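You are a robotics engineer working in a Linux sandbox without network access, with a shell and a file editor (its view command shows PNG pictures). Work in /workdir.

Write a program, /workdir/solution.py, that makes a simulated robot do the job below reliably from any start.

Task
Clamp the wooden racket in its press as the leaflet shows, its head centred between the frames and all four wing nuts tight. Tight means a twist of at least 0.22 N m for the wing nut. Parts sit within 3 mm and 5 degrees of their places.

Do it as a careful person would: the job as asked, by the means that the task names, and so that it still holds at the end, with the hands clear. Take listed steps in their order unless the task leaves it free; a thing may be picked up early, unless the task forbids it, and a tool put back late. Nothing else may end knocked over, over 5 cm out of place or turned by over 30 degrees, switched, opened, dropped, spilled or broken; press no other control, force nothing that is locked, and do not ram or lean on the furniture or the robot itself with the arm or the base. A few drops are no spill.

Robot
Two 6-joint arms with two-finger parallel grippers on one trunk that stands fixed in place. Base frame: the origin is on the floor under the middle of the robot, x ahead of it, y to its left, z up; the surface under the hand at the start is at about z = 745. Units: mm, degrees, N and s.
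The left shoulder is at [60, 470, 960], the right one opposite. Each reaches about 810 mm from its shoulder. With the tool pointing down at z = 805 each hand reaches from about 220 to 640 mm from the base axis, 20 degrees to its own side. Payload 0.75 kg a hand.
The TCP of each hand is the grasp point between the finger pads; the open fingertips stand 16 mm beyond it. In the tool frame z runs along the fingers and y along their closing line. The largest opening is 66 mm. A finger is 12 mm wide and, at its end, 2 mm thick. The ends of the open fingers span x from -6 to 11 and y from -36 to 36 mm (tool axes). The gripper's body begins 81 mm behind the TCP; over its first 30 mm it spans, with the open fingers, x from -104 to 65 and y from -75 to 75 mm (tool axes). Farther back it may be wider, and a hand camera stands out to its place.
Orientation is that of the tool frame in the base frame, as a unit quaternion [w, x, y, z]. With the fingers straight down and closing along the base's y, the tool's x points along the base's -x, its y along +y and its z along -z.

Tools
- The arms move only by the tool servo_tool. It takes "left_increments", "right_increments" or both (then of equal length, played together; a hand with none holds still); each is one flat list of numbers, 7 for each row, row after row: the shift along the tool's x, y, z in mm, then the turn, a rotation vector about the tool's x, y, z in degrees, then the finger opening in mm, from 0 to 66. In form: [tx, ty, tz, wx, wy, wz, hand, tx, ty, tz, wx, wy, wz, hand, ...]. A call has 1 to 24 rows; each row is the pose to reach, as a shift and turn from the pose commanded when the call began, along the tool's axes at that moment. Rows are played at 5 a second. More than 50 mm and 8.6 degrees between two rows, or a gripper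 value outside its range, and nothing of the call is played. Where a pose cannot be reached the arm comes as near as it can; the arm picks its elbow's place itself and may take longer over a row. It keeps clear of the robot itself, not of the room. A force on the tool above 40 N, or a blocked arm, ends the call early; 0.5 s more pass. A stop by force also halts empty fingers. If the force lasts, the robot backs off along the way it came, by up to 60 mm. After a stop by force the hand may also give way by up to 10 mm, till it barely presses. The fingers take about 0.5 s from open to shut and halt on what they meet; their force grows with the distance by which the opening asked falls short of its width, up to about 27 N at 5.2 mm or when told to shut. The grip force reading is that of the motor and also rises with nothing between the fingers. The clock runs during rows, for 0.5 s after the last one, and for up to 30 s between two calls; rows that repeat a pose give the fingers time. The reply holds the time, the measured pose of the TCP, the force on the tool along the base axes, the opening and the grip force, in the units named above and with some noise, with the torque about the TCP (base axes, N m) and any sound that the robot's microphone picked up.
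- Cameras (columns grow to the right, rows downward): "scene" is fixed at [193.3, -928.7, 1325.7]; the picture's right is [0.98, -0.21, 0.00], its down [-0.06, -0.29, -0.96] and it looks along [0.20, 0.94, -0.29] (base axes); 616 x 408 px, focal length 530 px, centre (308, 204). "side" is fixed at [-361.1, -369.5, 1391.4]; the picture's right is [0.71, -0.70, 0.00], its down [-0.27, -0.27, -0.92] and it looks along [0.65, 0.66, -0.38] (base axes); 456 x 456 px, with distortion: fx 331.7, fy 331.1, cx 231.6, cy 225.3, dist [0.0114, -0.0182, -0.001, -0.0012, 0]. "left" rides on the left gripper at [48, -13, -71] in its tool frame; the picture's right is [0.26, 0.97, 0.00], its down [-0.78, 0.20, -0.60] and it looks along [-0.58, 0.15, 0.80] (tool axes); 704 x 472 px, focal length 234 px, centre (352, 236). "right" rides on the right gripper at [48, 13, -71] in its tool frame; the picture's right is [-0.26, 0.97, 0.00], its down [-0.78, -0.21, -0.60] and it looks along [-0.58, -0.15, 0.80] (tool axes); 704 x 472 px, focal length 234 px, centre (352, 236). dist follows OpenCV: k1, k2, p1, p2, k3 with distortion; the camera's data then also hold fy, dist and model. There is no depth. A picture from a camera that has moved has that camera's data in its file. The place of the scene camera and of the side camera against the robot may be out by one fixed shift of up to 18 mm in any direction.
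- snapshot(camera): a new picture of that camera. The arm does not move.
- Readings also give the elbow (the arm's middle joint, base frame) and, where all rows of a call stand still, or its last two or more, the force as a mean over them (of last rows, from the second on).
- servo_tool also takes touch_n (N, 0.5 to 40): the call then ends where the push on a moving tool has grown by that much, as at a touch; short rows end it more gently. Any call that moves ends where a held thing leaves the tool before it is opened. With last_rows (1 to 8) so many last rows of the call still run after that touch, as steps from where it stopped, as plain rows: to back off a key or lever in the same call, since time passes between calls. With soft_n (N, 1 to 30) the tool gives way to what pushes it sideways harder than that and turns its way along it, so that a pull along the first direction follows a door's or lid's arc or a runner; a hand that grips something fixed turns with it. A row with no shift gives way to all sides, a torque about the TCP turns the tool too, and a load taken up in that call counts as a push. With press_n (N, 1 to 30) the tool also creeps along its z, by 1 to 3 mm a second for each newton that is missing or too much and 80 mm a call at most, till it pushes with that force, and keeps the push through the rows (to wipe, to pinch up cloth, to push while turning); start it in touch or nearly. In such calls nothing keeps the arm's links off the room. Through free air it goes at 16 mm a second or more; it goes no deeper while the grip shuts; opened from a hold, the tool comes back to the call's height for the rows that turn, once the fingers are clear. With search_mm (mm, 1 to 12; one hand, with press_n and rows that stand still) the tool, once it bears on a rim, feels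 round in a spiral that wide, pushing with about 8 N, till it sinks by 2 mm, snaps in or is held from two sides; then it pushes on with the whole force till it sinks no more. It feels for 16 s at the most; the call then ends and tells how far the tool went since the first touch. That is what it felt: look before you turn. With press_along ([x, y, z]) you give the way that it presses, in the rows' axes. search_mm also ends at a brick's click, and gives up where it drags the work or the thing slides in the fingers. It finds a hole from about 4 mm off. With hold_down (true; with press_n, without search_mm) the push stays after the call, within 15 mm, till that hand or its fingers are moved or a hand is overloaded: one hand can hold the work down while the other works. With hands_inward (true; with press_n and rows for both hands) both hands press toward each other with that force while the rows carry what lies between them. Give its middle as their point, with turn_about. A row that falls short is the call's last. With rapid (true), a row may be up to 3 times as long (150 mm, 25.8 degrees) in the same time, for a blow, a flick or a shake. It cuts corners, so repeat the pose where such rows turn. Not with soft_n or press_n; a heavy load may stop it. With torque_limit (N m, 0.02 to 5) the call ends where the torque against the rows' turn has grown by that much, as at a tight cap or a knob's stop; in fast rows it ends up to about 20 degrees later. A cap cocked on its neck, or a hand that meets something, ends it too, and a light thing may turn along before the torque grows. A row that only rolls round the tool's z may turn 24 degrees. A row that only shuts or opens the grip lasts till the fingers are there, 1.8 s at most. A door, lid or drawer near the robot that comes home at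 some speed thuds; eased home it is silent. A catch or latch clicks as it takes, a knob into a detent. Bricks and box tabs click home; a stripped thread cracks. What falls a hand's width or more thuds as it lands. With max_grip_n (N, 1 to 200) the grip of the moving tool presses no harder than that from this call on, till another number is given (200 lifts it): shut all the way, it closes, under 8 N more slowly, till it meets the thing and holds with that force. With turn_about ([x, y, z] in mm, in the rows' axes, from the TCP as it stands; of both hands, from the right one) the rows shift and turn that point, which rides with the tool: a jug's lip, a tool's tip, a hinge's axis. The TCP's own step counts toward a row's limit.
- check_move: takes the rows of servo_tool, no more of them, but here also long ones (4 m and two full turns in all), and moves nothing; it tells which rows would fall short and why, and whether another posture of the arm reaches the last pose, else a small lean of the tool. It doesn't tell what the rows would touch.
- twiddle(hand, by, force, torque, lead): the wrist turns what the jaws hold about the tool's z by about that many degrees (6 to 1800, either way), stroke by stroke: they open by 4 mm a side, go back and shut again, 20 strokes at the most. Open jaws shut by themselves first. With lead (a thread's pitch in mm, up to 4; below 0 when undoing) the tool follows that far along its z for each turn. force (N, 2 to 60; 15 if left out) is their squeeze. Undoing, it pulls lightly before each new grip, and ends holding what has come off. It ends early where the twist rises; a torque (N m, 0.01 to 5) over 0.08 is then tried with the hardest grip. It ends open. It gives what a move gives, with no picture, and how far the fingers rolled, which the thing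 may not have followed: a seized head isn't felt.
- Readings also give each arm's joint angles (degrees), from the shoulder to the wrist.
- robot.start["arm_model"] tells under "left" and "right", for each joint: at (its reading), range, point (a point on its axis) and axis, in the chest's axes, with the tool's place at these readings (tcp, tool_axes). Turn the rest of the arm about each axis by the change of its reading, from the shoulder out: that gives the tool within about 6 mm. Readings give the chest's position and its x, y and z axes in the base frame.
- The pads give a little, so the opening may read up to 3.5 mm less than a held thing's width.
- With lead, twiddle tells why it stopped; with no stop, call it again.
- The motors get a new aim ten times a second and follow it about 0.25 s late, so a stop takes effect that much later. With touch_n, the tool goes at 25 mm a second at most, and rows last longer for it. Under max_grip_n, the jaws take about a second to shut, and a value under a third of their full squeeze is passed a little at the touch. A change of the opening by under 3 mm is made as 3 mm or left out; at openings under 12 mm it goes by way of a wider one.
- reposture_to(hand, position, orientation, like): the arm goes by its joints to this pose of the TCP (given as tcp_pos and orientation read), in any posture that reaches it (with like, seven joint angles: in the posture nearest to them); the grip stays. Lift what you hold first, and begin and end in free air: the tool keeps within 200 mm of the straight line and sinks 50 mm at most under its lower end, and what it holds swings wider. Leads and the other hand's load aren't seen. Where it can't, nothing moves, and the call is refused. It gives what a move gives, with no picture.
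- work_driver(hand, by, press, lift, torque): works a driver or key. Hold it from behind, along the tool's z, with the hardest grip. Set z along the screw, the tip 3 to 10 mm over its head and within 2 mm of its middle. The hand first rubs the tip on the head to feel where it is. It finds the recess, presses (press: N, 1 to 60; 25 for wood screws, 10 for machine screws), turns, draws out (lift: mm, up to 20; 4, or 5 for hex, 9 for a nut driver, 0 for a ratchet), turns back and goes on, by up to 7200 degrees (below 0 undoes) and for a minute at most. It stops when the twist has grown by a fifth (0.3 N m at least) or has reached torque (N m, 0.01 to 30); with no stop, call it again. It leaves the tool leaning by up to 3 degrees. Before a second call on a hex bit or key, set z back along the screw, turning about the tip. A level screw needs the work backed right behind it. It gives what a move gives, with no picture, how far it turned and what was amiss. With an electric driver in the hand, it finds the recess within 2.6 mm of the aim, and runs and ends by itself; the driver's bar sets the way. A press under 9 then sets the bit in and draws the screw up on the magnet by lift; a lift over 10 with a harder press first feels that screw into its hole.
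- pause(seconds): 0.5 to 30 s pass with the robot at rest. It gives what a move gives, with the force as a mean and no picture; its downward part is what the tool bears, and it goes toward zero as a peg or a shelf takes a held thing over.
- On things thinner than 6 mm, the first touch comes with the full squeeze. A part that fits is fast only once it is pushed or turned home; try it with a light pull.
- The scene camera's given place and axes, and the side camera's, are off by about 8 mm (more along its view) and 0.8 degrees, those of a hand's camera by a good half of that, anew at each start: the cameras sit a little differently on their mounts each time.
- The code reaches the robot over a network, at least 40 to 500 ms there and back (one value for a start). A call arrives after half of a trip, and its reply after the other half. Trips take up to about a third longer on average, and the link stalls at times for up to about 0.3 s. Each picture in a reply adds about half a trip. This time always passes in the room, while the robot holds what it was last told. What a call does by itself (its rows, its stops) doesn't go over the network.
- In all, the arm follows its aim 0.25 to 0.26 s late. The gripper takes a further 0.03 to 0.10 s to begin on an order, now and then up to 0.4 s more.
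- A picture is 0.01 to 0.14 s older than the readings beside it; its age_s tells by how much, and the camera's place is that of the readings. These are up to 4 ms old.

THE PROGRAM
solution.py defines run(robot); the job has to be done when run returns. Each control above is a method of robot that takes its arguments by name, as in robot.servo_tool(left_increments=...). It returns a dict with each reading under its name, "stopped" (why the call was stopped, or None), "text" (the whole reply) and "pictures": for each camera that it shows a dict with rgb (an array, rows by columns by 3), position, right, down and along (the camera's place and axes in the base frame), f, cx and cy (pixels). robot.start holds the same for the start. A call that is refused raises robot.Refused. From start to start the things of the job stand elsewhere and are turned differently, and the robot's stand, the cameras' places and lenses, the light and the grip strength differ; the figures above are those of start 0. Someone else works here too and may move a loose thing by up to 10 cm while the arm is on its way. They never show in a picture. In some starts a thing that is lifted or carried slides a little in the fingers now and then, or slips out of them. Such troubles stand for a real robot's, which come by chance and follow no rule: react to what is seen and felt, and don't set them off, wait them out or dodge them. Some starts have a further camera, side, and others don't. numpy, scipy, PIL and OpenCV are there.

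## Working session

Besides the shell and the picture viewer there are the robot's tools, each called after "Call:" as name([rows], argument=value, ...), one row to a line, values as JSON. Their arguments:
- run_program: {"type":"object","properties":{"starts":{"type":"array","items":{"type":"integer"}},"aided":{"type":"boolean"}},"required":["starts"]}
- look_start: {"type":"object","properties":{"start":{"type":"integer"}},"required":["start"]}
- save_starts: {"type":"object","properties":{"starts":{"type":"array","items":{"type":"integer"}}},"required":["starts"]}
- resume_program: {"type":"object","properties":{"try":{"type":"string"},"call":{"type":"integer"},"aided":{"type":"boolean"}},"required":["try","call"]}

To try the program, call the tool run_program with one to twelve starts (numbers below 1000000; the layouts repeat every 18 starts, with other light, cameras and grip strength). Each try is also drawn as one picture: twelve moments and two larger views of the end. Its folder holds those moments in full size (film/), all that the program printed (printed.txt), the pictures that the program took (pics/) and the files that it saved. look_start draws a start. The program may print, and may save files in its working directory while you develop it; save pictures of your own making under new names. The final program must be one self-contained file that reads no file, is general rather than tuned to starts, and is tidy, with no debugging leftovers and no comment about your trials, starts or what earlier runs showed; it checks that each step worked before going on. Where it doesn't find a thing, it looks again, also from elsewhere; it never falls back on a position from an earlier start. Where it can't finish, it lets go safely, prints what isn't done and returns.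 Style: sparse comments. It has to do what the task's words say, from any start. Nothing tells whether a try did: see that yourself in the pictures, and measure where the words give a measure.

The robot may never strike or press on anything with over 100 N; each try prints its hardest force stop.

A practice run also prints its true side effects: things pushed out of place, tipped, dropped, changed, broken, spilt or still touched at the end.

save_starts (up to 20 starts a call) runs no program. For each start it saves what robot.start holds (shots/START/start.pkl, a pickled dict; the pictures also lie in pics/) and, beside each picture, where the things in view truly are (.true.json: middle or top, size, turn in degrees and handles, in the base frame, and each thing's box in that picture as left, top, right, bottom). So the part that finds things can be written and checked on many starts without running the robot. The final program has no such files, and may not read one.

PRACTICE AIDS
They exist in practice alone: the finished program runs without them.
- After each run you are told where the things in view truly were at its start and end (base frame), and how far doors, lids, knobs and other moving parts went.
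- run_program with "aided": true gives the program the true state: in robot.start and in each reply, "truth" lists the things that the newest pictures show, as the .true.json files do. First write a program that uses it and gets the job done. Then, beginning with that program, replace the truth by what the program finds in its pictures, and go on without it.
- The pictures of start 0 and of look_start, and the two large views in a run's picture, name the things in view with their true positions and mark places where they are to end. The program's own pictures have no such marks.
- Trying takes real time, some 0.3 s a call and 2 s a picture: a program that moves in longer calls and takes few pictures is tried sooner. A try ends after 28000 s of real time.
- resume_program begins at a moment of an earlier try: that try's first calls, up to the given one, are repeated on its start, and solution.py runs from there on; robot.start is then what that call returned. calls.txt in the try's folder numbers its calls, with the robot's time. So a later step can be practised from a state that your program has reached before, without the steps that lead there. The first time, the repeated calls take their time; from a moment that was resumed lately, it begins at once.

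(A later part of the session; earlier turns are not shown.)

```bash
cd /workdir && cat src/c_parts.py src/d_survey.py src/e_bench.py
```

```text
def ramp(value, low, high):
    return np.clip((value - low) / (high - low), 0, 1)


def circle(radius, z, count=20):
    return np.array([radius * heading(a) + z * Z for a in np.arange(count) * 360 / count])


def prism(cap, through):
    """Faces of a prism, each with its outward normal."""
    centre, other = cap.mean(0) + through / 2, cap + through
    faces = [cap, other] + [np.array([cap[i - 1], cap[i], other[i], other[i - 1]]) for i in range(len(cap))]
    normals = [unit(np.cross(f[1] - f[0], f[2] - f[1])) for f in faces]
    return [(f, n * np.sign(n @ (f.mean(0) - centre))) for f, n in zip(faces, normals)]


def compare(rgb, clear, likeness, drawings):
    """How well each drawing of a part fits at every shift, by its colour and by its edges."""
    logs = np.log(rgb + 10)
    like = likeness(rgb + 4).astype(np.float32)
    slope = cv2.Scharr(logs, -1, 1, 0) + 1j * cv2.Scharr(logs, -1, 0, 1)
    grain = (slope ** 2).sum(-1) / ((np.abs(slope) ** 2).sum(-1) + 10)

    def spread(image, weights):
        return cv2.matchTemplate(np.float32(image * clear), np.float32(weights), cv2.TM_CCORR)

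    def mean(weights, total=None):
        total = spread(like, weights) if total is None else total
        return total / np.maximum(spread(1, weights), 0.5 * weights.sum() + 1e-3)

    for shade, own, around in drawings:
        slope = cv2.Scharr(shade, -1, 1, 0) + 1j * cv2.Scharr(shade, -1, 0, 1)
        line = slope ** 2
        edges = mean(np.abs(line), spread(grain.real, line.real) + spread(grain.imag, line.imag))
        yield 0.5 * (mean(own) - mean(around)) + 0.5 * edges


def summit(scores):
    """The highest score and its place, to a fraction of a cell."""
    i, j = np.unravel_index(scores[1:-1, 1:-1].argmax(), np.subtract(scores.shape, 2))
    near = scores[i:i + 3, j:j + 3]
    shifts = [np.clip(0.5 * (a - c) / min(a - 2 * b + c, -1e-6), -1, 1) for a, b, c in (near[1], near[:, 1])]
    return near[1, 1], np.array([j + 1, i + 1]) + shifts


class Part:
    """A fitting. `p` is the middle of its height on its axis, the third column of `R` that axis."""
    shiny = True
    score = 0.0
    pad_x = PAD_X

    def __init__(self, p, R=np.eye(3)):
        self.p, self.R = np.asarray(p, float), R

    @property
    def tilt(self):
        return np.degrees(np.arccos(np.clip(self.R[2, 2], -1, 1)))

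    def points(self):
        return np.concatenate([face for face, _ in self.faces]) @ self.R.T + self.p

    def depth(self):
        """How far it reaches below its middle."""
        return self.p[2] - self.points()[:, 2].min()

    def pinch(self):
        """The point to take it by, its width there, how far the fingertips pass it, and the camera's headings."""
        if self.tilt < 10:
            return self.p, self.width, 3.5 + (self.height < 5), np.arange(0, 360, 15.0)
        return self.p + self.R[:, 2] * self.height / 4, self.width, 3.5, bearing(self.R[:, 2]) + np.array([0, 180])

    def draw(self, shot, corner, size):
        """Its shading in a window of a picture, where its own colour shows, and its surroundings."""
        fine = 3
        canvas = np.zeros((size * fine, size * fine, 3), np.float32)
        shown = []
        for index, (face, normal) in enumerate(self.faces):
            face, normal = face @ self.R.T + self.p, self.R @ normal
            if normal @ (shot.c - face[0]) > 0:
                shown.append((norm(face.mean(0) - shot.c), index, face, normal))
        for _, index, face, normal in sorted(shown, key=lambda entry: -entry[0]):
            top = normal[2] > 0.4
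            layers = [(face, (1 if top or not self.shiny else 0.6, top or not self.shiny, 1))]
            if index < 2:
                layers.append((face.mean(0) + (face - face.mean(0)) * self.bore / self.width, (0.5, 0, 1)))
            for outline, colour in layers:
                uv = (shot.project(outline) - corner + 0.5) * fine - 0.5
                cv2.fillConvexPoly(canvas, np.int32(np.round(uv * 16)), [float(v) for v in colour], shift=4)
        band = int(2.5 * fine * shot.f / norm(self.p - shot.c)) * 2 + 3
        canvas[..., 2] = cv2.dilate(canvas[..., 2], cv2.getStructuringElement(cv2.MORPH_ELLIPSE, (band, band))) - canvas[..., 2]
        return cv2.split(cv2.resize(canvas, (size, size), interpolation=cv2.INTER_AREA))

    def fitted(self, shot, reach, normal=Z, along=None):
        """This part, slid in the plane with that normal (and near a line `along`) to where it shows best."""
        middle = shot.project(self.p)
        scale = shot.f / max((self.p - shot.c) @ shot.C[:, 2], 20)
        half = int(np.abs(shot.project(self.points()) - middle).max() + 3 * scale + 3)
        slack = int(reach * scale) + 2
        if half > 110 or (middle < 0).any() or (middle > shot.size).any():
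            return type(self)(self.p, self.R)
        corner = np.round(middle) - half
        window = np.dstack(np.meshgrid(*[np.arange(-slack, 2 * half + slack + 1.0)] * 2)) + corner
        scores, = compare(shot.sample(shot.rgb, window), shot.sees(window), self.likeness,
                          [self.draw(shot, corner, 2 * half + 1)])
        if along is not None:
            across = unit(shot.project(self.p + along) - middle) @ [[0, 1], [-1, 0]]
            aside = np.dstack(np.meshgrid(*[np.arange(-slack, slack + 1.0)] * 2)) @ across / scale
            scores = scores - np.maximum(np.abs(aside) - 1.2, 0)
        score, at = summit(scores)
        ray = shot.C @ np.r_[(middle + at - slack - shot.centre) / shot.f, 1]
        part = type(self)(shot.c + ray * ((self.p - shot.c) @ normal) / (ray @ normal), self.R)
        part.score = float(score) - 0.3 * (1 - shot.sees(shot.project(part.points())).mean()) * (shot.opening > 26)
        return part

    def sighted(self, shots):
        """Where the lines of sight cross, trusting their bearings most; None if they don't."""
        rows, sides = [Z / 3], [self.p[2] / 3]
        fits = [self.fitted(shot, 8) for shot in shots]
        for shot, seen in zip(shots, fits):
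            dbg(self.name, seen.p - self.p, seen.score)  #dbg
            if seen.score < 0.6 * self.sure:
                return None
            across = unit(np.cross(Z, seen.p - shot.c))
            trust = 1.2 * max(seen.score / max(fit.score for fit in fits), 0.7) ** 3
            for row in (4 * across, trust * np.cross(unit(seen.p - shot.c), across)):
                rows.append(row)
                sides.append(row @ seen.p)
        p, (misfit,), *_ = np.linalg.lstsq(rows, sides, rcond=None)
        dbg("sighted", p - self.p, misfit)  #dbg
        return p if misfit < 9 else None

    @classmethod
    def glimpses(cls, shot, count=8):
        """Places where a picture shows something like this part."""
        cell = 1.25
        middle = shot.ground(shot.centre - [0, 90], TABLE)
        grid = np.dstack([*np.meshgrid(*[np.arange(-200, 201) * cell] * 2), np.full((401, 401), 14.0)]) + middle
        uv = shot.project(grid)
        radius = norm(np.dstack(np.meshgrid(*[np.arange(-14, 15) * cell] * 2)))
        disc = np.float32(ramp(radius, cls.blob + 0.7, cls.blob - 0.7))
        around = np.float32((radius > cls.span / 2 * 0.9 + 1) & (radius < cls.span / 2 + 5))
        scores, = compare(shot.sample(shot.rgb, uv), shot.sees(uv), cls.likeness, [(disc, disc, around)])
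        grid, places = grid[14:-14, 14:-14], []
        while len(places) < count and scores.max() > 0.15:
            places.append(grid[np.unravel_index(scores.argmax(), scores.shape)])
            scores[norm(grid - places[-1]) < cls.span * 0.7] = 0
        return places


class Spacer(Part):
    name, width, span, height, bore, blob, sure, shiny = "spacer", 18.0, 18.0, 9.5, 8.0, 9.5, 0.43, False
    faces = prism(circle(9, -4.75), 9.5 * Z)
    seldom_tipped = 0.09
    attitudes = [np.eye(3)] + [rot(Z * yaw) @ rot(Y * tilt) for tilt, last in ((42, 360), (90, 180)) for yaw in range(0, last, 30)]

    @staticmethod
    def likeness(rgb):
        return ramp(rgb.max(-1), 125, 65) * ramp(redness(rgb), -0.22, -0.12) * ramp(warmth(rgb), 0.5, 0.3)


class Washer(Part):
    name, width, span, height, bore, blob, sure = "washer", 22.0, 22.0, 3.0, 7.8, 11.0, 0.48
    faces = prism(circle(11, -1.5), 3 * Z)
    seldom_tipped = 0.15
    attitudes = [np.eye(3)] + [rot(Z * yaw) @ rot(Y * 28) for yaw in range(0, 360, 45)]

    @staticmethod
    def likeness(rgb):
        grey = ramp(redness(rgb), -0.22, -0.12) * ramp(warmth(rgb), 0.35, 0.2) * ramp(rgb.max(-1), 12, 24)
        return grey * (0.7 + 0.3 * ramp(np.abs(rgb[..., 1] - 165), 30, 60))


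class Nut(Part):
    """Its wings lie along its x axis."""
    name, width, span, height, bore, blob, sure, pad_x = "wing nut", 14.0, 36.0, 20.0, 7.4, 9.0, 0.28, 0.5
    seldom_tipped = 0.03
    WING = np.array([[6, -7.5], [12, -5], [17, 1], [18, 6], [15.5, 10], [11, 9], [7.5, 3], [6, -1]])
    faces = prism(circle(7, -10), 9 * Z)
    for sign in (1, -1):
        faces = faces + prism(np.insert(WING * [sign, 1], 1, -1.8, 1), 3.6 * Y)
    attitudes = ([rot(Z * yaw) for yaw in range(0, 180, 20)]
                 + [rot(Z * yaw) @ rot(X * 90) for yaw in range(0, 360, 20)])

    def pinch(self):
        """Upright it is taken by the hub, lying by the tips of its wings."""
        if self.tilt < 10:
            return self.p - 5.5 * Z, self.width, 2.3, bearing(self.R[:, 0]) + np.array([0, 180])
        return self.p + 5 * self.R[:, 2], self.span, 5.0, bearing(self.R[:, 2]) + np.array([0, 180])

    def turned(self, shot, reach):
        """This upright nut with its wings as a picture shows them."""
        best = self
        for turns in (range(0, 180, 15), (-8, 0, 8), (-4, 0, 4)):
            best = max((Nut(best.p, rot(Z * turn) @ best.R).fitted(shot, reach) for turn in turns), key=lambda nut: nut.score)
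        return best

    @staticmethod
    def likeness(rgb):
        return ramp(np.log(rgb[..., 1] / rgb[..., 2]), 0.55, 0.85) * ramp(redness(rgb), 0.02, 0.14)


class Stud(Part):
    """The threaded end of a stud, with `p` at its very top."""
    name, width, bore, sure, shiny = "stud", 5.2, 0.0, 0.4, False
    faces = prism(circle(2.7, -0.6, 12), -14.4 * Z)

    @staticmethod
    def likeness(rgb):
        return ramp(warmth(rgb), 0.55, 0.3) * (ramp(rgb.max(-1), 185, 130) + ramp(rgb.min(-1), 195, 225))


SAFE = 860.0
CARRY = 838.0
DROP = 9.0
STACK = 30.7
SEAT = STACK + Washer.height
CLEAR = 48.0
TIGHT = 0.33


def outward(arm, p):
    return bearing(p - arm.shoulder)


def leaned(arm, p, R, limit=36):
    """The given tool axes, leaned away from the shoulder as little as reach demands."""
    axis = np.cross(unit(flat(p - arm.shoulder)), Z)
    for lean in range(0, limit + 1, 4):
        if arm.joints(p, rot(axis * lean) @ R) is not None:
            return rot(axis * lean) @ R
    return R


def travel(arm, p, R, height=SAFE, step=36.0):
    """Up, across and down."""
    p = np.asarray(p, float)
    if norm(flat(p - arm.p)) > 40 or norm(vec(R @ arm.R.T)) > 25:
        if arm.p[2] < height - 8:
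            above = flat(arm.p) + Z * height
            arm.go(above, leaned(arm, above, arm.R), step, hold=0)
        if p[2] < height - 8:
            above = flat(p) + Z * height
            arm.go(above, leaned(arm, above, R), step, hold=0)
    arm.go(p, R, step)


def park(arm):
    side = np.sign(arm.shoulder[1])
    travel(arm, [330, side * 400, 980], downward(0))


def view(arm, target, yaw, distance, lean=0.0, roll=0.0):
    """Takes a picture with the target clear of the fingers; None if the arm cannot get there."""
    eye = np.array([48, -13 * np.sign(arm.shoulder[1]), -71])
    axis = np.cross(unit(flat(target - arm.shoulder)), Z)
    for extra in range(0, 45, 5):
        R = rot(axis * extra) @ downward(yaw, lean) @ rot(X * roll)
        p = target - R @ (eye + distance * unit([-0.27, -eye[1] / 200, 1]))
        if p[0] > 215 and p[2] > TABLE + 55 and arm.joints(p, R) is not None:
            travel(arm, p, R)
            return arm.look()
    return None


def sight(arm, thing, shot, yaws):
    """Places a thing from one picture of a calibrated arm; tells whether it shows there."""
    known = thing.place
    for place in thing.candidates([shot], yaws):
        thing.place = place
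        if thing.track([shot], (14, 8, 4, 3), (15, 15, 5)) and thing.confirmed(shot):
            return True
    thing.place = known
    return False


def teach(arm, thing, first, place):
    """Calibrates an arm on views of a thing; gives the views if they agree."""
    thing.place = place
    arm.correct(np.zeros(24))
    middle = thing.pose()[0]
    ahead = outward(arm, middle)
    shots = [first]
    for yaw, distance, lean, roll, opening in ((0, 290, 0, 0, 66), (70, 270, -8, 8, 66), (35, 230, 10, -12, 44),
                                               (-35, 300, 14, 10, 30), (-75, 260, -6, -8, 66), (0, 220, -10, 0, 66)):
        arm.grip = opening
        shot = view(arm, middle, ahead + yaw, distance, lean, roll)
        shots += [shot] if shot else []
    views = [(shot, thing) for shot in shots]
    calibrate(arm, [], shots, (16, 9, 5))
    for count in range(1, len(views) + 1):
        calibrate(arm, views[:count], shots[:4], (22, 12, 6) if count < 4 else (10, 5))
    scores = calibrate(arm, views, shots)
    dbg("teach", arm.side, thing.place, arm.errors, np.array(scores))  #dbg
    agree = len(views) > 4 and np.median(scores[:len(views)]) > 0.7 and np.median(scores[len(views):]) > 0.7
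    return views if agree and thing.confirmed(shots[1]) else None


def acquaint(arm, thing, spots, yaws):
    """Looks over the table from one spot after another, and calibrates the arm on the thing once it shows."""
    for x, y, yaw in spots:
        arm.grip = WIDE
        arm.correct(np.zeros(24))
        travel(arm, [x, y, 1000], downward(yaw))
        shot = arm.look()
        for place in thing.candidates([shot], yaws):
            thing.place = place
            views = thing.confirmed(shot) and teach(arm, thing, shot, place)
            if views:
                return views
    raise Trouble(f"the {thing.name} was not found")


def tie(arm, seen, place):
    """Shifts and turns an arm's coordinates so that what it saw at `seen` lies at `place`."""
    turn, errors = rot(Z * (place[2] - seen[2])), arm.errors.copy()
    errors[18:20] += (flat(place - arm.shoulder) - turn @ flat(seen - arm.shoulder))[:2]
    errors[21:24] = vec(turn @ rot(errors[21:24]))
    arm.correct(errors)


def room(cloud, p, R, opening, width):
    """The least gap between the points and the gripper, as it shuts from `opening` to `width`."""
    x, y, z = ((cloud - p) @ R).T
    up = TIP - z
    fingers = np.max([-up, -1.3 - 0.37 * up - x, x - 8.3 - 0.17 * up,
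                      np.abs(y) - opening / 2 - 2 - 0.5 * up, width / 2 - 1 - np.abs(y)], 0)
    body = np.max([80 - up, -108 - x, x - 70, np.abs(y) - 78], 0)
    return min(fingers.min(initial=6.0), body.min(initial=6.0))


class Bench:
    """What lies where on the table."""
    STAND = np.concatenate([box(1, 800, z) + 175 * X for z in (770, 800, 835)])

    def __init__(self):
        self.board, self.frame, self.top, self.racket = Board(), Frame(), TopFrame(), Racket()
        self.loose = []

    def flats(self):
        return [thing for thing in (self.board, self.frame, self.top, self.racket) if thing.place is not None]

    def support(self, p):
        """Height of the surface that a fitting would lie on here."""
        levels = [(thing.z, thing.level(thing.to_local(p))) for thing in self.flats()]
        return max([TABLE] + [z + level for z, level in levels if level])

    def obstacles(self, floor, but=None):
        cloud = np.concatenate([thing.to_world(thing.skyline()) for thing in self.flats() if thing is not but]
                               + [part.points() for part in self.loose if part is not but] + [self.STAND])
        return cloud[cloud[:, 2] > floor + 2]

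    def stud(self, k, z=Frame.STUD_TOP):
        return self.frame.to_world(Frame.STUDS[k] + Z * z)

    def carry_along(self, before):
        """The top frame has moved from `before`, and with it what lies under it."""
        for thing in (self.frame, self.racket):
            thing.place = thing.place + self.top.place - before

    def study(self, kind, shot, p, reach):
        """The fitting of that kind near `p` that best explains a picture."""
        def fit(level, R, near, reach):
            part = kind(near, R)
            part.p = shot.ground(shot.project(near), level + part.depth())
            part = part.fitted(shot, reach)
            part.score -= kind.seldom_tipped * part.tilt / 90 + 0.15 * (self.support(part.p) != level)
            return part.score, level, part
        levels = {self.support(p + 9 * heading(a) * r) for a in range(0, 360, 60) for r in (0.5, 1.2)}
        _, level, best = max((fit(level, R, p, reach) for level in levels for R in kind.attitudes), key=lambda f: f[0])
        for turn in (8, 4) if kind is Nut or best.tilt > 10 else ():
            others = [fit(level, rot(Z * way * turn) @ best.R, best.p, 2)[2] for way in (1, -1)]
            best = max([best] + others, key=lambda part: part.score)
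        return best

    def scan(self, shot):
        """Brings the list of loose fittings up to date with a picture."""
        def in_view(p):
            around = shot.project(p + circle(14, 0, 8))
            return norm(p - shot.c) < 340 and unit(shot.c - p)[2] > 0.7 and shot.sees(around).all()
        self.loose = [part for part in self.loose if not in_view(part.p)]
        for kind in (Spacer, Nut, Washer):
            found = [self.study(kind, shot, p, 8) for p in kind.glimpses(shot) if in_view(p) and self.in_bounds(p)]
            for part in sorted(found, key=lambda part: -part.score):
                taken = [other.p for other in self.loose] + [self.stud(k) for k in range(4)]
                if part.score > kind.sure and norm(flat(part.p - taken)).min() > 14:
                    self.loose.append(part)
        dbg("scan", *[f"{p.name[:3]}{np.round(p.p).astype(int)}/{p.tilt:.0f}:{p.score:.2f}" for p in self.loose])  #dbg

    def in_bounds(self, p):
        return p[0] > 190 and p[1] > self.board.place[1] - 190

    def spots(self, part, left, right):
        """Free places where both hands can get at a fitting, the best first."""
        if isinstance(part, Washer):
            others = [other.p for other in self.loose if other is not part] + [np.zeros(3)]
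            spots = [self.board.to_world([0, y, Board.RAIL]) for y in range(84, -1, -14)]
            return [p for p in spots if norm(flat(p - others)).min() > 36]
        spots, cloud = [], self.obstacles(TABLE, part)
        for x in range(260, 401, 15):
            for y in range(-75, 121, 15):
                p = np.array([x, y, 0.0])
                p[2] = self.support(p)
                if x < self.board.place[0] - 75 or any(self.support(q) != p[2] for q in p + circle(22, 0, 8)):
                    continue
                space = norm(flat(cloud[cloud[:, 2] > p[2] + 2] - p)).min()
                far = max(norm(flat(p - left.shoulder)), norm(flat(p - right.shoulder)) - 25)
                if space > 30:
                    spots.append((max(far, 545) - 2 * min(space, 48) + 0.01 * far, p))
        return [p for _, p in sorted(spots, key=lambda spot: spot[0])[:8]]
```

```bash
cd /workdir && cat src/f_hand.py src/dbg.py; cat d.sh g.sh; cat dev.py
```

```text
class Grip:
    """A way to hold a fitting: `offset` is its middle in the tool frame."""

    def __init__(self, arm, part, floor, yaw, lean):
        contact, self.width, bite, _ = part.pinch()
        self.arm, self.part, self.yaw, self.lean = arm, part, yaw, lean
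        self.opening = self.width + 20
        self.R = downward(yaw, lean)
        self.flush = contact[2] - floor < 3
        lowest = floor + (-1.2 if self.flush else 1.2) + 4.8 * abs(np.sin(np.radians(lean)))
        self.p = contact - self.R @ [part.pad_x, 0, TIP - min(bite, (lowest - contact[2]) / self.R[2, 2])]
        self.offset, self.axes = (part.p - self.p) @ self.R, self.R.T @ part.R

    def held(self, p, R):
        return type(self.part)(p + R @ self.offset, R @ self.axes)

    def holding(self):
        return -4.0 < self.arm.opening - self.width < 1.5

    def tool(self, p, R):
        """Where the TCP is when the fitting's middle is at `p`."""
        return p - R @ self.offset

    def check(self, shot):
        """Finds how the fitting sits in the fingers now."""
        if not self.holding():
            raise Trouble(f"the {self.part.name} is not in the fingers")
        p, R = shot.tool()
        fits = []
        for pivot in (0, -20, 20, -40, 40, 65):
            expected = self.held(p, R)
            expected.R = rot(R[:, 1] * pivot) @ expected.R
            seen = expected.fitted(shot, 6, unit(expected.p - shot.c), R[:, 0])
            fits.append((seen.score - 0.08 * bool(pivot), pivot, seen.p))
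        score, pivot, seen = max(fits, key=lambda fit: fit[0])
        dbg("held", self.part.name, self.arm.opening, np.array([f[0] for f in fits]), (seen - p) @ R - self.offset)  #dbg
        if score > 0.15:
            self.offset = (seen - p) @ R * [1, 0, 1]
            if abs(pivot) > 20:
                raise Trouble(f"the {self.part.name} has turned in the fingers")

    def put(self, p, R):
        """Sets the fitting down with its middle at `p`."""
        arm = self.arm
        travel(arm, self.tool(p, R) + 25 * Z, R, CARRY)
        arm.descend(self.tool(p, R), R, 1.5, 1.5, free=False)
        arm.fingers(self.width + 12)
        arm.go(arm.p + 40 * Z)

    def put_back(self):
        self.put(self.part.p, self.R)
        return self.part.p


def grips(bench, arm, part, leans):
    """Grips that the arm can make without touching anything else, the easiest first."""
    floor = bench.support(part.p)
    floor -= (Board.RAIL - Board.TOP) * (floor == TABLE + Board.RAIL)
    cloud = bench.obstacles(floor, part)
    cloud = cloud[norm(flat(cloud - part.p)) < 260]
    options = []
    for yaw in part.pinch()[3]:
        for lean in leans:
            grip = Grip(arm, part, floor, yaw, lean)
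            gap, grip.opening = max((room(cloud, grip.p, grip.R, opening, grip.width) + (opening - grip.opening) / 8, opening)
                                    for opening in (grip.opening, grip.opening - 11))
            aside = abs(wrap(yaw - outward(arm, part.p)))
            if gap > -1.5:
                options.append((abs(lean) - 5 * min(gap, 4) + 0.03 * aside, grip))
    return (grip for _, grip in sorted(options, key=lambda option: option[0]) if arm.reaches(grip.p, grip.R))


def stance(bench, grip, p, lean, yaw, above=40, stretch=590):
    """Tool axes, with a heading near `yaw`, to bring a held fitting's middle to `p`."""
    cloud = bench.obstacles(p[2] - grip.part.height / 2 - 8 * isinstance(grip.part, Washer), grip.part)
    cloud = cloud[norm(flat(cloud - p)) > 3]
    for turn in sorted(range(-165, 181, 15), key=abs):
        R = downward(yaw + turn, lean)
        at = grip.tool(p, R)
        if grip.arm.reaches(at, R, above, stretch) and room(cloud, at, R, grip.width + 12, grip.width) > 1.5:
            return R
    return None


class Clasp:
    """A hold on a flat thing: `offset` and `axes` are the tool's pose in the thing's own frame."""

    def __init__(self, arm, thing, contact, axes, width, bite):
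        self.arm, self.thing, self.axes, self.width = arm, thing, axes, width
        self.offset = contact - axes @ [PAD_X, 0, TIP - bite]
        self.origin, self.clear = (thing.place, thing.z), TABLE + 72

    def tool(self, p, R):
        return p + R @ self.offset, R @ self.axes

    def suits(self, *poses):
        return all(self.arm.reaches(*self.tool(*pose), 70) for pose in poses)

    def place(self):
        """Where the thing is by the arm's own reckoning."""
        R = self.arm.R @ self.axes.T
        return np.r_[(self.arm.p - R @ self.offset)[:2], bearing(R[:, 0])]

    def check(self):
        if not -3.0 < self.arm.opening - self.width < 2.0:
            raise Trouble(f"the {self.thing.name} is not in the fingers")

    def take(self):
        arm, (p, R) = self.arm, self.tool(*self.thing.pose())
        arm.grip = self.width + 22
        travel(arm, p + 30 * Z, R)
        arm.descend(p, R, 1.2, 1.2)
        if arm.p[2] > p[2] + 3:
            raise Trouble(f"something is in the way of the {self.thing.name}")
        slip, across = self.thing.to_local(arm.p) - self.offset, self.axes[:, 1]
        arm.fingers(0, 3)
        self.offset = self.offset + slip - across * (slip @ across)
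        dbg("clasp", self.thing.name, slip, arm.opening, self.place() - self.thing.place)  #dbg
        self.check()

    def bring(self, place, z, step=20.0, **options):
        self.arm.go(*self.tool(np.r_[place[:2], z], rot(Z * place[2])), step, **options)

    def slide(self, place, z, within=0.7, tries=5):
        """Pushes the thing along to `place`, aiming beyond it by what the arm falls short."""
        aim = np.array(place, float)
        for _ in range(tries):
            self.bring(aim, z, 8, free=False)
            miss = place - self.place()
            dbg("slide", miss)  #dbg
            if norm(miss[:2]) < within and abs(miss[2]) < 1:
                break
            aim += 0.7 * np.clip(miss, -8, 8)

    def release(self):
        self.thing.place = self.place()
        self.arm.fingers(self.width + 22)
        self.arm.go(self.arm.p + 45 * Z)

    def put_back(self):
        place, self.thing.z = self.origin
        self.bring(self.place(), self.clear, 10, free=False)
        self.bring(place, self.clear)
        self.bring(place, self.thing.z + 1, 8, free=False)
        self.release()


import pickle, os, time, traceback
np.set_printoptions(precision=2, suppress=True, linewidth=220)
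LOG = []
VERBOSE = True
CALLS = [0]
def fmt(a):
    if isinstance(a, (float, np.floating)): return "%.2f" % a
    if isinstance(a, (list, tuple)): return "(" + " ".join(fmt(b) for b in a) + ")"
    return str(a)
def dbg(*a):
    if not os.getcwd().startswith("/workdir/runs"):
        return print(*[fmt(x) for x in a]) if VERBOSE else None
    with open("dbg.txt", "a") as f: print("[%d]" % CALLS[0], *[fmt(x) for x in a], file=f)
def dbg_call(arm, batch, before):
    LOG.append(dict(kind="call", n=CALLS[0], side=arm.side, cmd=batch[-1], q=arm.q, p=arm.p, R=arm.R, rows=len(batch), lag=arm.lag.copy(),
                    reply={k: v for k, v in arm.reply.items() if k not in ("pictures", "text") and (k.startswith(arm.side) or k in ("clock", "stopped"))}))
def dbg_learn(arm, way, surprise):
    full = np.zeros(6); full[way != 0] = surprise
    LOG[-1].update(way=way, surprise=full, miss=-arm.chain.jacobian(arm.q) @ full)
def dbg_shot(shot):
    shot.n = CALLS[0]
    LOG.append(dict(kind="shot", n=CALLS[0], side=shot.arm.side, d={k: v for k, v in shot.__dict__.items() if k not in ("arm", "rgb", "clear")},
                    errors=shot.arm.errors.copy(), cast=shot.arm.cast, mounts=list(shot.arm.mounts)))
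TRUTH = {}
def dbg_rel(b):
    f = b.frame; R = rot(Z * f.place[2]); out = ["REL", f.place, "racket", (b.racket.place - f.place) @ R]
    if f.covered: out += ["top", (b.top.place - f.place) @ R]
    if "wooden racket" in TRUTH and "studded press frame" in TRUTH:
        c = lambda n: flat(TRUTH[n]["centre"]) - flat(TRUTH["studded press frame"]["centre"])
        out += ["TRUE", ((c("wooden racket") + rot(Z * b.racket.place[2]) @ Y * 204.7) @ R)[:2]]
        if f.covered and "top press frame" in TRUTH: out += [(c("top press frame") @ R)[:2]]
    dbg(*out)
def dbg_save():
    pickle.dump(LOG, open("log.pkl", "wb"))
class Counting:
    def __init__(self, robot): self.robot, self.start, self.Refused = robot, robot.start, robot.Refused
    def __getattr__(self, name):
        def call(**k):
            CALLS[0] += 1
            r = getattr(self.robot, name)(**k)
            for t in r.get("truth") or []: TRUTH[t["name"]] = t
            for line in r["text"].split("\n"):
                if not line.startswith(("left", "right", "clock", "chest", "taken")): dbg("TEXT", name, line[:300])
            return r
        return call
def checkpoint(job, name=""):
    robot = job.robot
    job.robot = job.left.robot = job.right.robot = None
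    for arm in (job.left, job.right): arm.reply = {k: v for k, v in arm.reply.items() if k != "pictures"}
    import io
    class P(pickle.Pickler):
        def persistent_id(self, o):
            if isinstance(o, type) and o.__module__ == Arm.__module__: return o.__name__
    with open("state_%d.pkl" % CALLS[0], "wb") as f: P(f).dump(job)
    job.robot = job.left.robot = job.right.robot = robot
    dbg("CHECKPOINT", name, "clock", max(job.left.reply["clock"], job.right.reply["clock"]), "cpu", time.process_time())
def restore(robot, path):
    class U(pickle.Unpickler):
        def persistent_load(self, name): return globals()[name]
    job = U(open(path, "rb")).load()
    job.robot = job.left.robot = job.right.robot = robot
    CALLS[0] = int(path.split("_")[-1][:-4])
    return job
RESUME, STOP = None, None
def dbg_resume(job, robot):
    job.done = 0
    return restore(robot, RESUME) if RESUME else job
#!/bin/bash
# d.sh run [pattern] [exclude]
for f in /workdir/runs/$1*/dbg.txt; do echo "== $f" | cut -d/ -f4; sed 's/  */ /g;s/\[ /[/g;s/ \]/]/g' $f | grep -E "${2:-.}" | grep -vE "${3:-^$}" | cut -c1-${W:-200} | tail -${N:-400}; done
g () 
{ 
    sed 's/  */ /g;s/\[ /[/g;s/ \]/]/g' runs/032_start$1/dbg.txt | awk -v a=$2 -v b=$3 '{n=substr($1,2)+0} n>=a&&n<=b' | grep -vE "${4:-^$}" | cut -c1-${W:-130}
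}
from lib import *
import lib,glob,json
from PIL import Image
from vis0 import truth
from mont import mont
class Fake:
    def __init__(s,st): s.start=st
def load(run,only=None,state=None):
    run=glob.glob(f'/workdir/runs/{run}'+('' if run.endswith('/') else '*'))[0]
    state=state or max(glob.glob(run+'/state_*.pkl'),key=lambda f:int(f.split('_')[-1][:-4]))
    job=restore(None,state); shots={}
    files=sorted([f for f in glob.glob(run+'/pics/*.png') if not f.split('/')[-1].startswith('000') and ('left' in f or 'right' in f)],key=lambda f:int(f.split('/')[-1].split('_')[0]))
    job.log=pickle.load(open(run+'/log.pkl','rb')); E=[e for e in job.log if e['kind']=='shot']
    for e,f in zip(E,files[len(files)-len(E):]):
        if only and e['n'] not in only: continue
        arm=getattr(job,e['side']); s=Shot.__new__(Shot); s.__dict__.update(e['d']); s.arm=arm
        s.raw=np.array(Image.open(f).convert('RGB'))
        s.rgb=cv2.GaussianBlur(s.raw.astype(np.float32),(0,0),0.7)/arm.cast; s.update(); shots[e['n']]=s
    return job,shots
def crop(shot,centre,half=60,scale=3,marks=(),gain=1.0):
    c=np.round(centre).astype(int)
    im=cv2.warpAffine(np.clip(shot.raw*gain,0,255).astype(np.uint8),np.float32([[scale,0,(half-c[0]+.5)*scale-.5],[0,scale,(half-c[1]+.5)*scale-.5]]),(int(2*half*scale),)*2,flags=cv2.INTER_CUBIC)
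    for k,m in enumerate(marks):
        for u in np.reshape(m,(-1,2)):
            cv2.circle(im,tuple(np.int32(np.clip(((u-c+half+.5)*scale-.5)*16,-1e6,1e6))),12,[(255,0,0),(0,255,255),(255,255,0),(0,255,0)][k%4],-1,cv2.LINE_AA,4)
    return Image.fromarray(im)
def ortho(shots,x0,x1,y0,y1,z,px=1.0,gain=1.0):
    g=np.dstack([*np.meshgrid(np.arange(x0,x1,1/px),np.arange(y0,y1,1/px),indexing='ij'),np.zeros((len(np.arange(x0,x1,1/px)),len(np.arange(y0,y1,1/px))))+z])
    out=np.zeros(g.shape);best=np.zeros(g.shape[:2])
    for s in shots:
        uv=s.project(g);w=s.sees(uv)/norm(g-s.c);m=w>best;out[m]=s.sample(s.rgb,uv)[m];best=np.maximum(best,w)
    return np.clip(out*gain,0,255).astype(np.uint8)
import re
def states(run): return sorted((int(f.split('_')[-1][:-4]),f) for f in glob.glob(f'/workdir/runs/{run}/state_*.pkl'))
def state_after(run,n): return restore(None,next((f for k,f in states(run) if k>=n),states(run)[-1][1]))
def state_before(run,n): return restore(None,[f for k,f in states(run) if k<n][-1])
def calls(run,pat): return sorted({int(m) for m in re.findall(r'\[(\d+)\] '+pat,open(f'/workdir/runs/{run}/dbg.txt').read())})
def sheet(ims,cols,path='v/a.png'):
    w,h=ims[0].size; W=Image.new('RGB',(w*min(cols,len(ims)),h*((len(ims)-1)//cols+1)))
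    for i,im in enumerate(ims): W.paste(im,(w*(i%cols),h*(i//cols)))
    W.save(path)
```

```bash
cd /workdir && sed -n 1,330p src/j_job.py
```

```text
class Job:
    def __init__(self, robot):
        self.robot = robot
        self.left, self.right = Arm(robot, "left"), Arm(robot, "right")
        self.bench = Bench()
        self.lost = self.in_hand = None
        self.tops, self.rise = {}, {}
        self.slid = np.zeros(3)

    def use(self, arm):
        """Gets the other arm out of the way."""
        other = self.right if arm is self.left else self.left
        if other.p[1] * np.sign(other.shoulder[1]) < 380:
            park(other)
        return arm

    def survey(self):
        """Calibrates both arms and finds the board and the two frames."""
        left, right, bench = self.left, self.right, self.bench
        board, frame, top = bench.board, bench.frame, bench.top
        acquaint(self.use(right), board, [(300, -110, 0), (300, -280, 0), (280, -40, 30), (380, -200, 0)],
                 np.arange(-40, 41, 4.0))
        by_right = board.place.copy()
        views = acquaint(self.use(left), frame, [(380, 260, 0), (380, 120, 0), (380, 400, 0), (300, 260, 0)],
                         np.arange(-60, 61, 4.0))
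        shots = [shot for shot, _ in views]
        top.place = frame.place + [150, 340, 0]
        for thing in (top, board):
            views += [(self.locate(left, thing), thing)]
            middle = thing.pose()[0]
            shot = view(left, middle, outward(left, middle) + 35, 280, 10)
            views += [(shot, thing)] if shot and thing.track([shot], (12, 6, 3)) else []
        scores = calibrate(left, views, shots, (12, 6, 4, 3))
        dbg("left", left.errors, np.array(scores))  #dbg
        for _ in range(3):
            by_left = board.place.copy()
            self.locate(right, board)
            if norm(board.place - by_right) < 3:
                tie(right, board.place, by_left)
                board.place = by_left
                dbg("places", by_right, board.place, frame.place, top.place)  #dbg
                return
            by_right = board.place.copy()
            self.locate(left, board)
        raise Trouble("the board does not keep still")

    def locate(self, arm, thing):
        """Looks for a thing where it was last, then around there; gives the picture that shows it."""
        self.use(arm)
        arm.grip = WIDE if arm.grip else 0
        middle = thing.pose()[0]
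        yaws = thing.place[2] + thing.turns
        for shift, turn, distance in ((0 * X, 0, 310), (0 * X, 50, 380), (110 * Y, -30, 340), (-110 * Y, 30, 340),
                                      (-110 * X, -60, 340), (110 * X, 0, 340)):
            shot = view(arm, middle + shift, outward(arm, middle) + turn, distance, 6)
            if shot and sight(arm, thing, shot, yaws):
                return shot
        raise Trouble(f"the {thing.name} was not found")

    def find(self, kind):
        """The loose fittings of that kind, the handiest for the left arm first."""
        bench = self.bench

        def places():
            if self.lost is not None:
                yield from [(flat(self.lost) + TABLE * Z, turn) for turn in (0, 70)]
            self.lost = None
            self.locate(self.right, bench.board)
            yield from [(bench.board.to_world([x, 0, 0]), 0) for x in (0, 120)]
            for turn in (60, -60):
                yield from [(bench.board.to_world([x, y, 0]), turn) for x in (110, -10) for y in (70, -70)]
                yield from [(bench.frame.to_world([x, y, 0]), turn) for y in range(-220, 341, 140) for x in (-160, -20, 120)]
        spots = places()
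        while not any(isinstance(part, kind) for part in bench.loose):
            p, turn = next(spots, (None, 0))
            if p is None:
                raise Trouble(f"no further {kind.name} was found")
            arm = self.use(self.left if p[1] > 40 else self.right)
            arm.grip = WIDE
            shot = view(arm, p, outward(arm, p) + turn, 220)
            if shot:
                bench.scan(shot)
        return sorted((part for part in bench.loose if isinstance(part, kind)),
                      key=lambda part: norm(part.p - self.left.shoulder) + 100 * (part.tilt > 10) - 100 * part.score)

    def pick(self, part, plan):
        """Takes a fitting by the grip that `plan` gives for it once it has been seen closely."""
        bench, grip = self.bench, plan(part)
        for _ in range(3):
            arm = self.use(grip.arm)
            arm.grip = grip.opening
            travel(arm, grip.p + 42 * Z, grip.R, CARRY)
            seen = bench.study(type(part), arm.look(), part.p, 12)
            dbg("close", part.name, seen.p, seen.p - part.p, seen.tilt, seen.score, "grip", arm.side, grip.yaw, grip.lean)  #dbg
            bench.loose.remove(part)
            self.lost = part.p
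            if seen.score < 0.7 * part.sure:
                raise Trouble(f"the {part.name} is no longer there")
            part, before = seen, grip
            bench.loose.append(part)
            grip = plan(part)
            if grip is None:
                raise Trouble(f"the {part.name} does not lie as it seemed")
            if grip.arm is arm and norm(vec(grip.R @ before.R.T)) < 20 and norm(grip.p - before.p) < 8:
                break
        arm = self.use(grip.arm)
        arm.grip = grip.opening
        travel(arm, grip.p + 22 * Z, grip.R, CARRY)
        arm.descend(grip.p, grip.R, 1.5, 2.5 if grip.flush else 1.3, free=not grip.flush)
        arm.fingers(0, 3)
        grip.offset = (part.p - arm.p) @ arm.R * [1, 0, 1]
        dbg("shut", arm.p - grip.p, arm.opening)  #dbg
        bench.loose.remove(part)
        if not grip.holding():
            arm.fingers(grip.opening)
        arm.go(grip.p + 42 * Z, grip.R)
        self.in_hand = grip
        grip.check(arm.look())
        return grip

    def staging(self, part):
        """A grip that lets one of the hands stand a fitting upright where the left hand can take it."""
        bench = self.bench
        spots = bench.spots(part, self.left, self.right)

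        def setting(grip):
            axis = grip.part.R[:, 2] * (1 if isinstance(grip.part, Nut) else np.sign(grip.part.R[2, 2] + 1e-6))
            upright = grip.lean + np.degrees(np.arctan2(axis @ heading(grip.yaw), axis[2]))
            lean = np.clip(upright, -32, 47)
            for spot in spots if abs(upright - lean) < 19 else ():
                p = spot + Z * (grip.held(spot, downward(0, lean)).depth() + 0.8)
                R = stance(bench, grip, p, lean, outward(grip.arm, p))
                if R is not None:
                    return p, R
            return None
        leans = range(0, 37, 6) if part.tilt < 10 else (-32, -25, -16, -8, 0, 8, 18, 30, 42)
        for arm in (self.right, self.left) if part.p[1] < 60 else (self.left, self.right):
            for grip in grips(bench, arm, part, leans):
                grip.setting = setting(grip)
                if grip.setting:
                    return grip
        return None

    def restage(self, part):
        bench, grip = self.bench, self.pick(part, self.staging)
        arm, (p, R) = grip.arm, grip.setting
        dbg("restage", part.name, p, vec(R @ DOWN.T))  #dbg
        grip.put(p, R)
        bench.loose.append(bench.study(type(part), arm.look(), p, 12))
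        dbg("staged", bench.loose[-1].p - p, bench.loose[-1].tilt, bench.loose[-1].score)  #dbg

    def fetch(self, kind, k, seat):
        """Gets a fitting into the left hand, upright, in a grip that suits stud `k`."""
        left, bench = self.left, self.bench
        p = bench.stud(k, seat + kind.height / 2 + DROP)
        leans = [lean for lean in ([0] if kind is Nut else range(0, 40, 3))
                 if stance(bench, Grip(left, kind(p), p[2] - 8, 0, lean), p, lean, outward(left, p), 75) is not None]
        if not leans:
            raise Trouble("a stud is out of reach")
        leans = [lean for lean in leans if lean <= max(leans[0] + 6, 27)]

        def plan(part):
            return next(grips(bench, left, part, leans), None) if part.tilt < 10 else None
        for _ in range(5):
            parts = self.find(kind)
            part = next(filter(plan, parts), None)
            if part:
                return self.pick(part, plan)
            part = next(filter(self.staging, parts), None)
            if part:
                self.restage(part)
            else:
                bench.loose = [other for other in bench.loose if other not in parts]
        raise Trouble(f"no {kind.name} could be taken")

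    def regain(self):
        """Finds the press again."""
        bench = self.bench
        if bench.frame.covered:
            before = bench.top.place.copy()
            self.locate(self.left, bench.top)
            bench.carry_along(before)
        else:
            self.locate(self.left, bench.frame)

    def flank(self, p, R, round_=0):
        """Pictures from both sides of a pose of the left hand, from other places in each round."""
        left, shots = self.left, []
        sides = ((-24, 46), (-36, 32), (-20, 62))[round_ % 3]
        for at in sorted((p + side * R[:, 1] for side in sides), key=lambda at: norm(at - left.p)):
            travel(left, at, leaned(left, at, R), CARRY)
            shots.append(left.look())
        return shots

    def aim(self, grip, k):
        """Sights stud `k`, or the washer on it; gives the stud's top and the tool's axes for it."""
        bench = self.bench
        for round_ in range(5):
            stud = bench.stud(k)
            R = stance(bench, grip, stud - grip.travel * Z, grip.lean, self.facing(grip, k), 60, 595)
            if R is None:
                raise Trouble("a stud is out of reach")
            shots = self.flank(grip.tool(stud + Z * (grip.part.height / 2 + 30), R), R, round_)
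            grip.check(shots[-1])
            mark, rise = (Washer, self.rise[k]) if isinstance(grip.part, Nut) else (Stud, 0)
            seen = mark(stud - rise).sighted(shots)
            if seen is not None:
                return seen + rise, R
            self.regain()
        raise Trouble("a stud does not show")

    def onto(self, grip, k, seat):
        """Brings the held fitting over stud `k` and a little way down it; gives the stud's top and the tool's axes."""
        left, half = self.left, grip.part.height / 2
        grip.travel = Frame.STUD_TOP - seat - half - DROP
        for shifts in ([0], [0, -1.4], [0, 1.4], [1.5j, -1.5j], [-2.6, 2.6], [-2 + 2j, -2 - 2j], [2 + 2j, 2 - 2j]):
            top, R = self.aim(grip, k)
            for shift in shifts:
                p = grip.tool(top + Z * half, R) + rot(Z * bearing(-R[:, 0])) @ [np.real(shift), np.imag(shift), 0]
                left.descend(p + 3 * Z, R, 0.6, 2.0, 5)
                miss = left.p - p
                left.go(p - 7 * Z, R, 2.5, free=False)
                left.look()  #dbg
                dbg("onto", grip.part.name, k, shift, miss @ rot(Z * bearing(-R[:, 0])), (left.p - p) @ rot(Z * bearing(-R[:, 0])))  #dbg
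                if left.p[2] < p[2] - 3.6:
                    return top, R
            left.go(p + 12 * Z, R)
        raise Trouble(f"the {grip.part.name} does not go onto its stud")

    def facing(self, grip, k):
        return outward(self.left, self.bench.stud(k)) + 100 * isinstance(grip.part, Nut)

    def seated(self, kind, k, seat, R):
        """Whether a spacer or a washer shows on stud `k`."""
        left, top = self.left, self.tops[k]
        place = top + Z * (seat + kind.height / 2 - Frame.STUD_TOP)
        seen = kind(place).sighted(self.flank(top + Z * (kind.height / 2 + 30) - R @ [PAD_X, 0, 12], R))
        if seen is None or norm(seen - place) > 4:
            return False
        self.rise[k] = top - place + 0.7 * flat(place - seen)
        return True

    def slip_on(self, kind, k, seat):
        """Puts a spacer or a washer on stud `k`, to lie at the height `seat`."""
        left = self.left
        grip = self.fetch(kind, k, seat)
        top, R = self.onto(grip, k, seat)
        self.lost = self.tops[k] = top
        p = grip.tool(top - grip.travel * Z, R)
        left.go(flat(left.p) + Z * p[2], R, 5, free=False)
        left.look()  #dbg
        self.in_hand = None
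        left.fingers(grip.width + 14)
        left.go(grip.tool(top + Z * (kind.height / 2 + 30), R), R, hold=0)
        if not self.seated(kind, k, seat, R):
            self.regain()
            self.tops[k] = self.bench.stud(k)
            if not self.seated(kind, k, seat, R):
                raise Trouble(f"a {kind.name} is not on its stud")
        self.lost = None

    def start_nut(self, k):
        """Threads a wing nut onto stud `k` and spins it down to just short of its washer."""
        left = self.left
        grip = self.fetch(Nut, k, SEAT)
        top, R = self.onto(grip, k, SEAT)
        left.go(flat(left.p) + Z * (grip.tool(top, R)[2] + Nut.height / 2 - 9.5), R, 3, free=False)
        if left.roll(180, torque_limit=0.2):
            left.roll(-150)
            raise Trouble("a wing nut does not take its thread")
        dbg("first stroke", left.twist, left.p - grip.tool(top + 10 * Z, R))  #dbg
        self.in_hand, self.lost = None, top
        left.fingers(CLEAR)
        left.roll(-180)
        p = top + Z * (SEAT - Frame.STUD_TOP + 5 + TIP)
        left.descend(p, R, 1.0, 1.5)
        for _ in range(9):
            left.grip = Nut.width + 6
            left.nudge(0.5 * (p - left.p))
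            jammed = left.roll(210, torque_limit=0.15)
            dbg("stroke", left.p - p, left.twist, left.opening, jammed)  #dbg
            left.fingers(CLEAR)
            if jammed:
                break
            left.roll(-210)
        left.go(left.p + 45 * Z, leaned(left, left.p + 45 * Z, R))
        self.sight_nut(k)
        self.lost = None

    def sight_nut(self, k):
        """The wing nut on stud `k`."""
        left, bench = self.left, self.bench
        left.grip = CLEAR
        for round_ in range(3):
            nut = Nut(bench.stud(k, SEAT + Nut.height / 2))
            shots = self.flank(nut.p + 48 * Z, downward(outward(left, nut.p) + 60), round_)
            nut.R = nut.turned(shots[0], 8).R
            seen = nut.sighted(shots)
            if seen is not None:
                return Nut(seen, nut.R)
            self.regain()
        raise Trouble("a wing nut is not on its stud")

    def wind(self):
        """Turns the held nut on until it is tight, or the wrist is at its end; tells which."""
        left, slack, before = self.left, 0, 0.0
        while left.q[5] > -150:
            if slack == 4:
                slack = 0
                left.roll(left.q[5] + 155, 9, torque_limit=0.12)
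            left.roll(3)
            dbg("wind", left.q[5], left.twist, left.opening, left.p)  #dbg
            if min(left.twist, before) > TIGHT or left.twist > 1.4 * TIGHT:
                return True
            before = left.twist
            slack = slack + 1 if before < 0.12 else 0
        return False

    def tighten(self, k):
        left = self.left
        nut = self.sight_nut(k)
        p = nut.p + Z * (3 + TIP - Nut.height / 2)
        for _ in range(10):
            ahead = outward(left, p) + 55
            R = downward(ahead + wrap(bearing(nut.R[:, 0]) - ahead, 180))
            travel(left, p + 12 * Z, R, 0)
            left.descend(p, R, 0.8, 1.3)
            left.fingers(0, 2)
```

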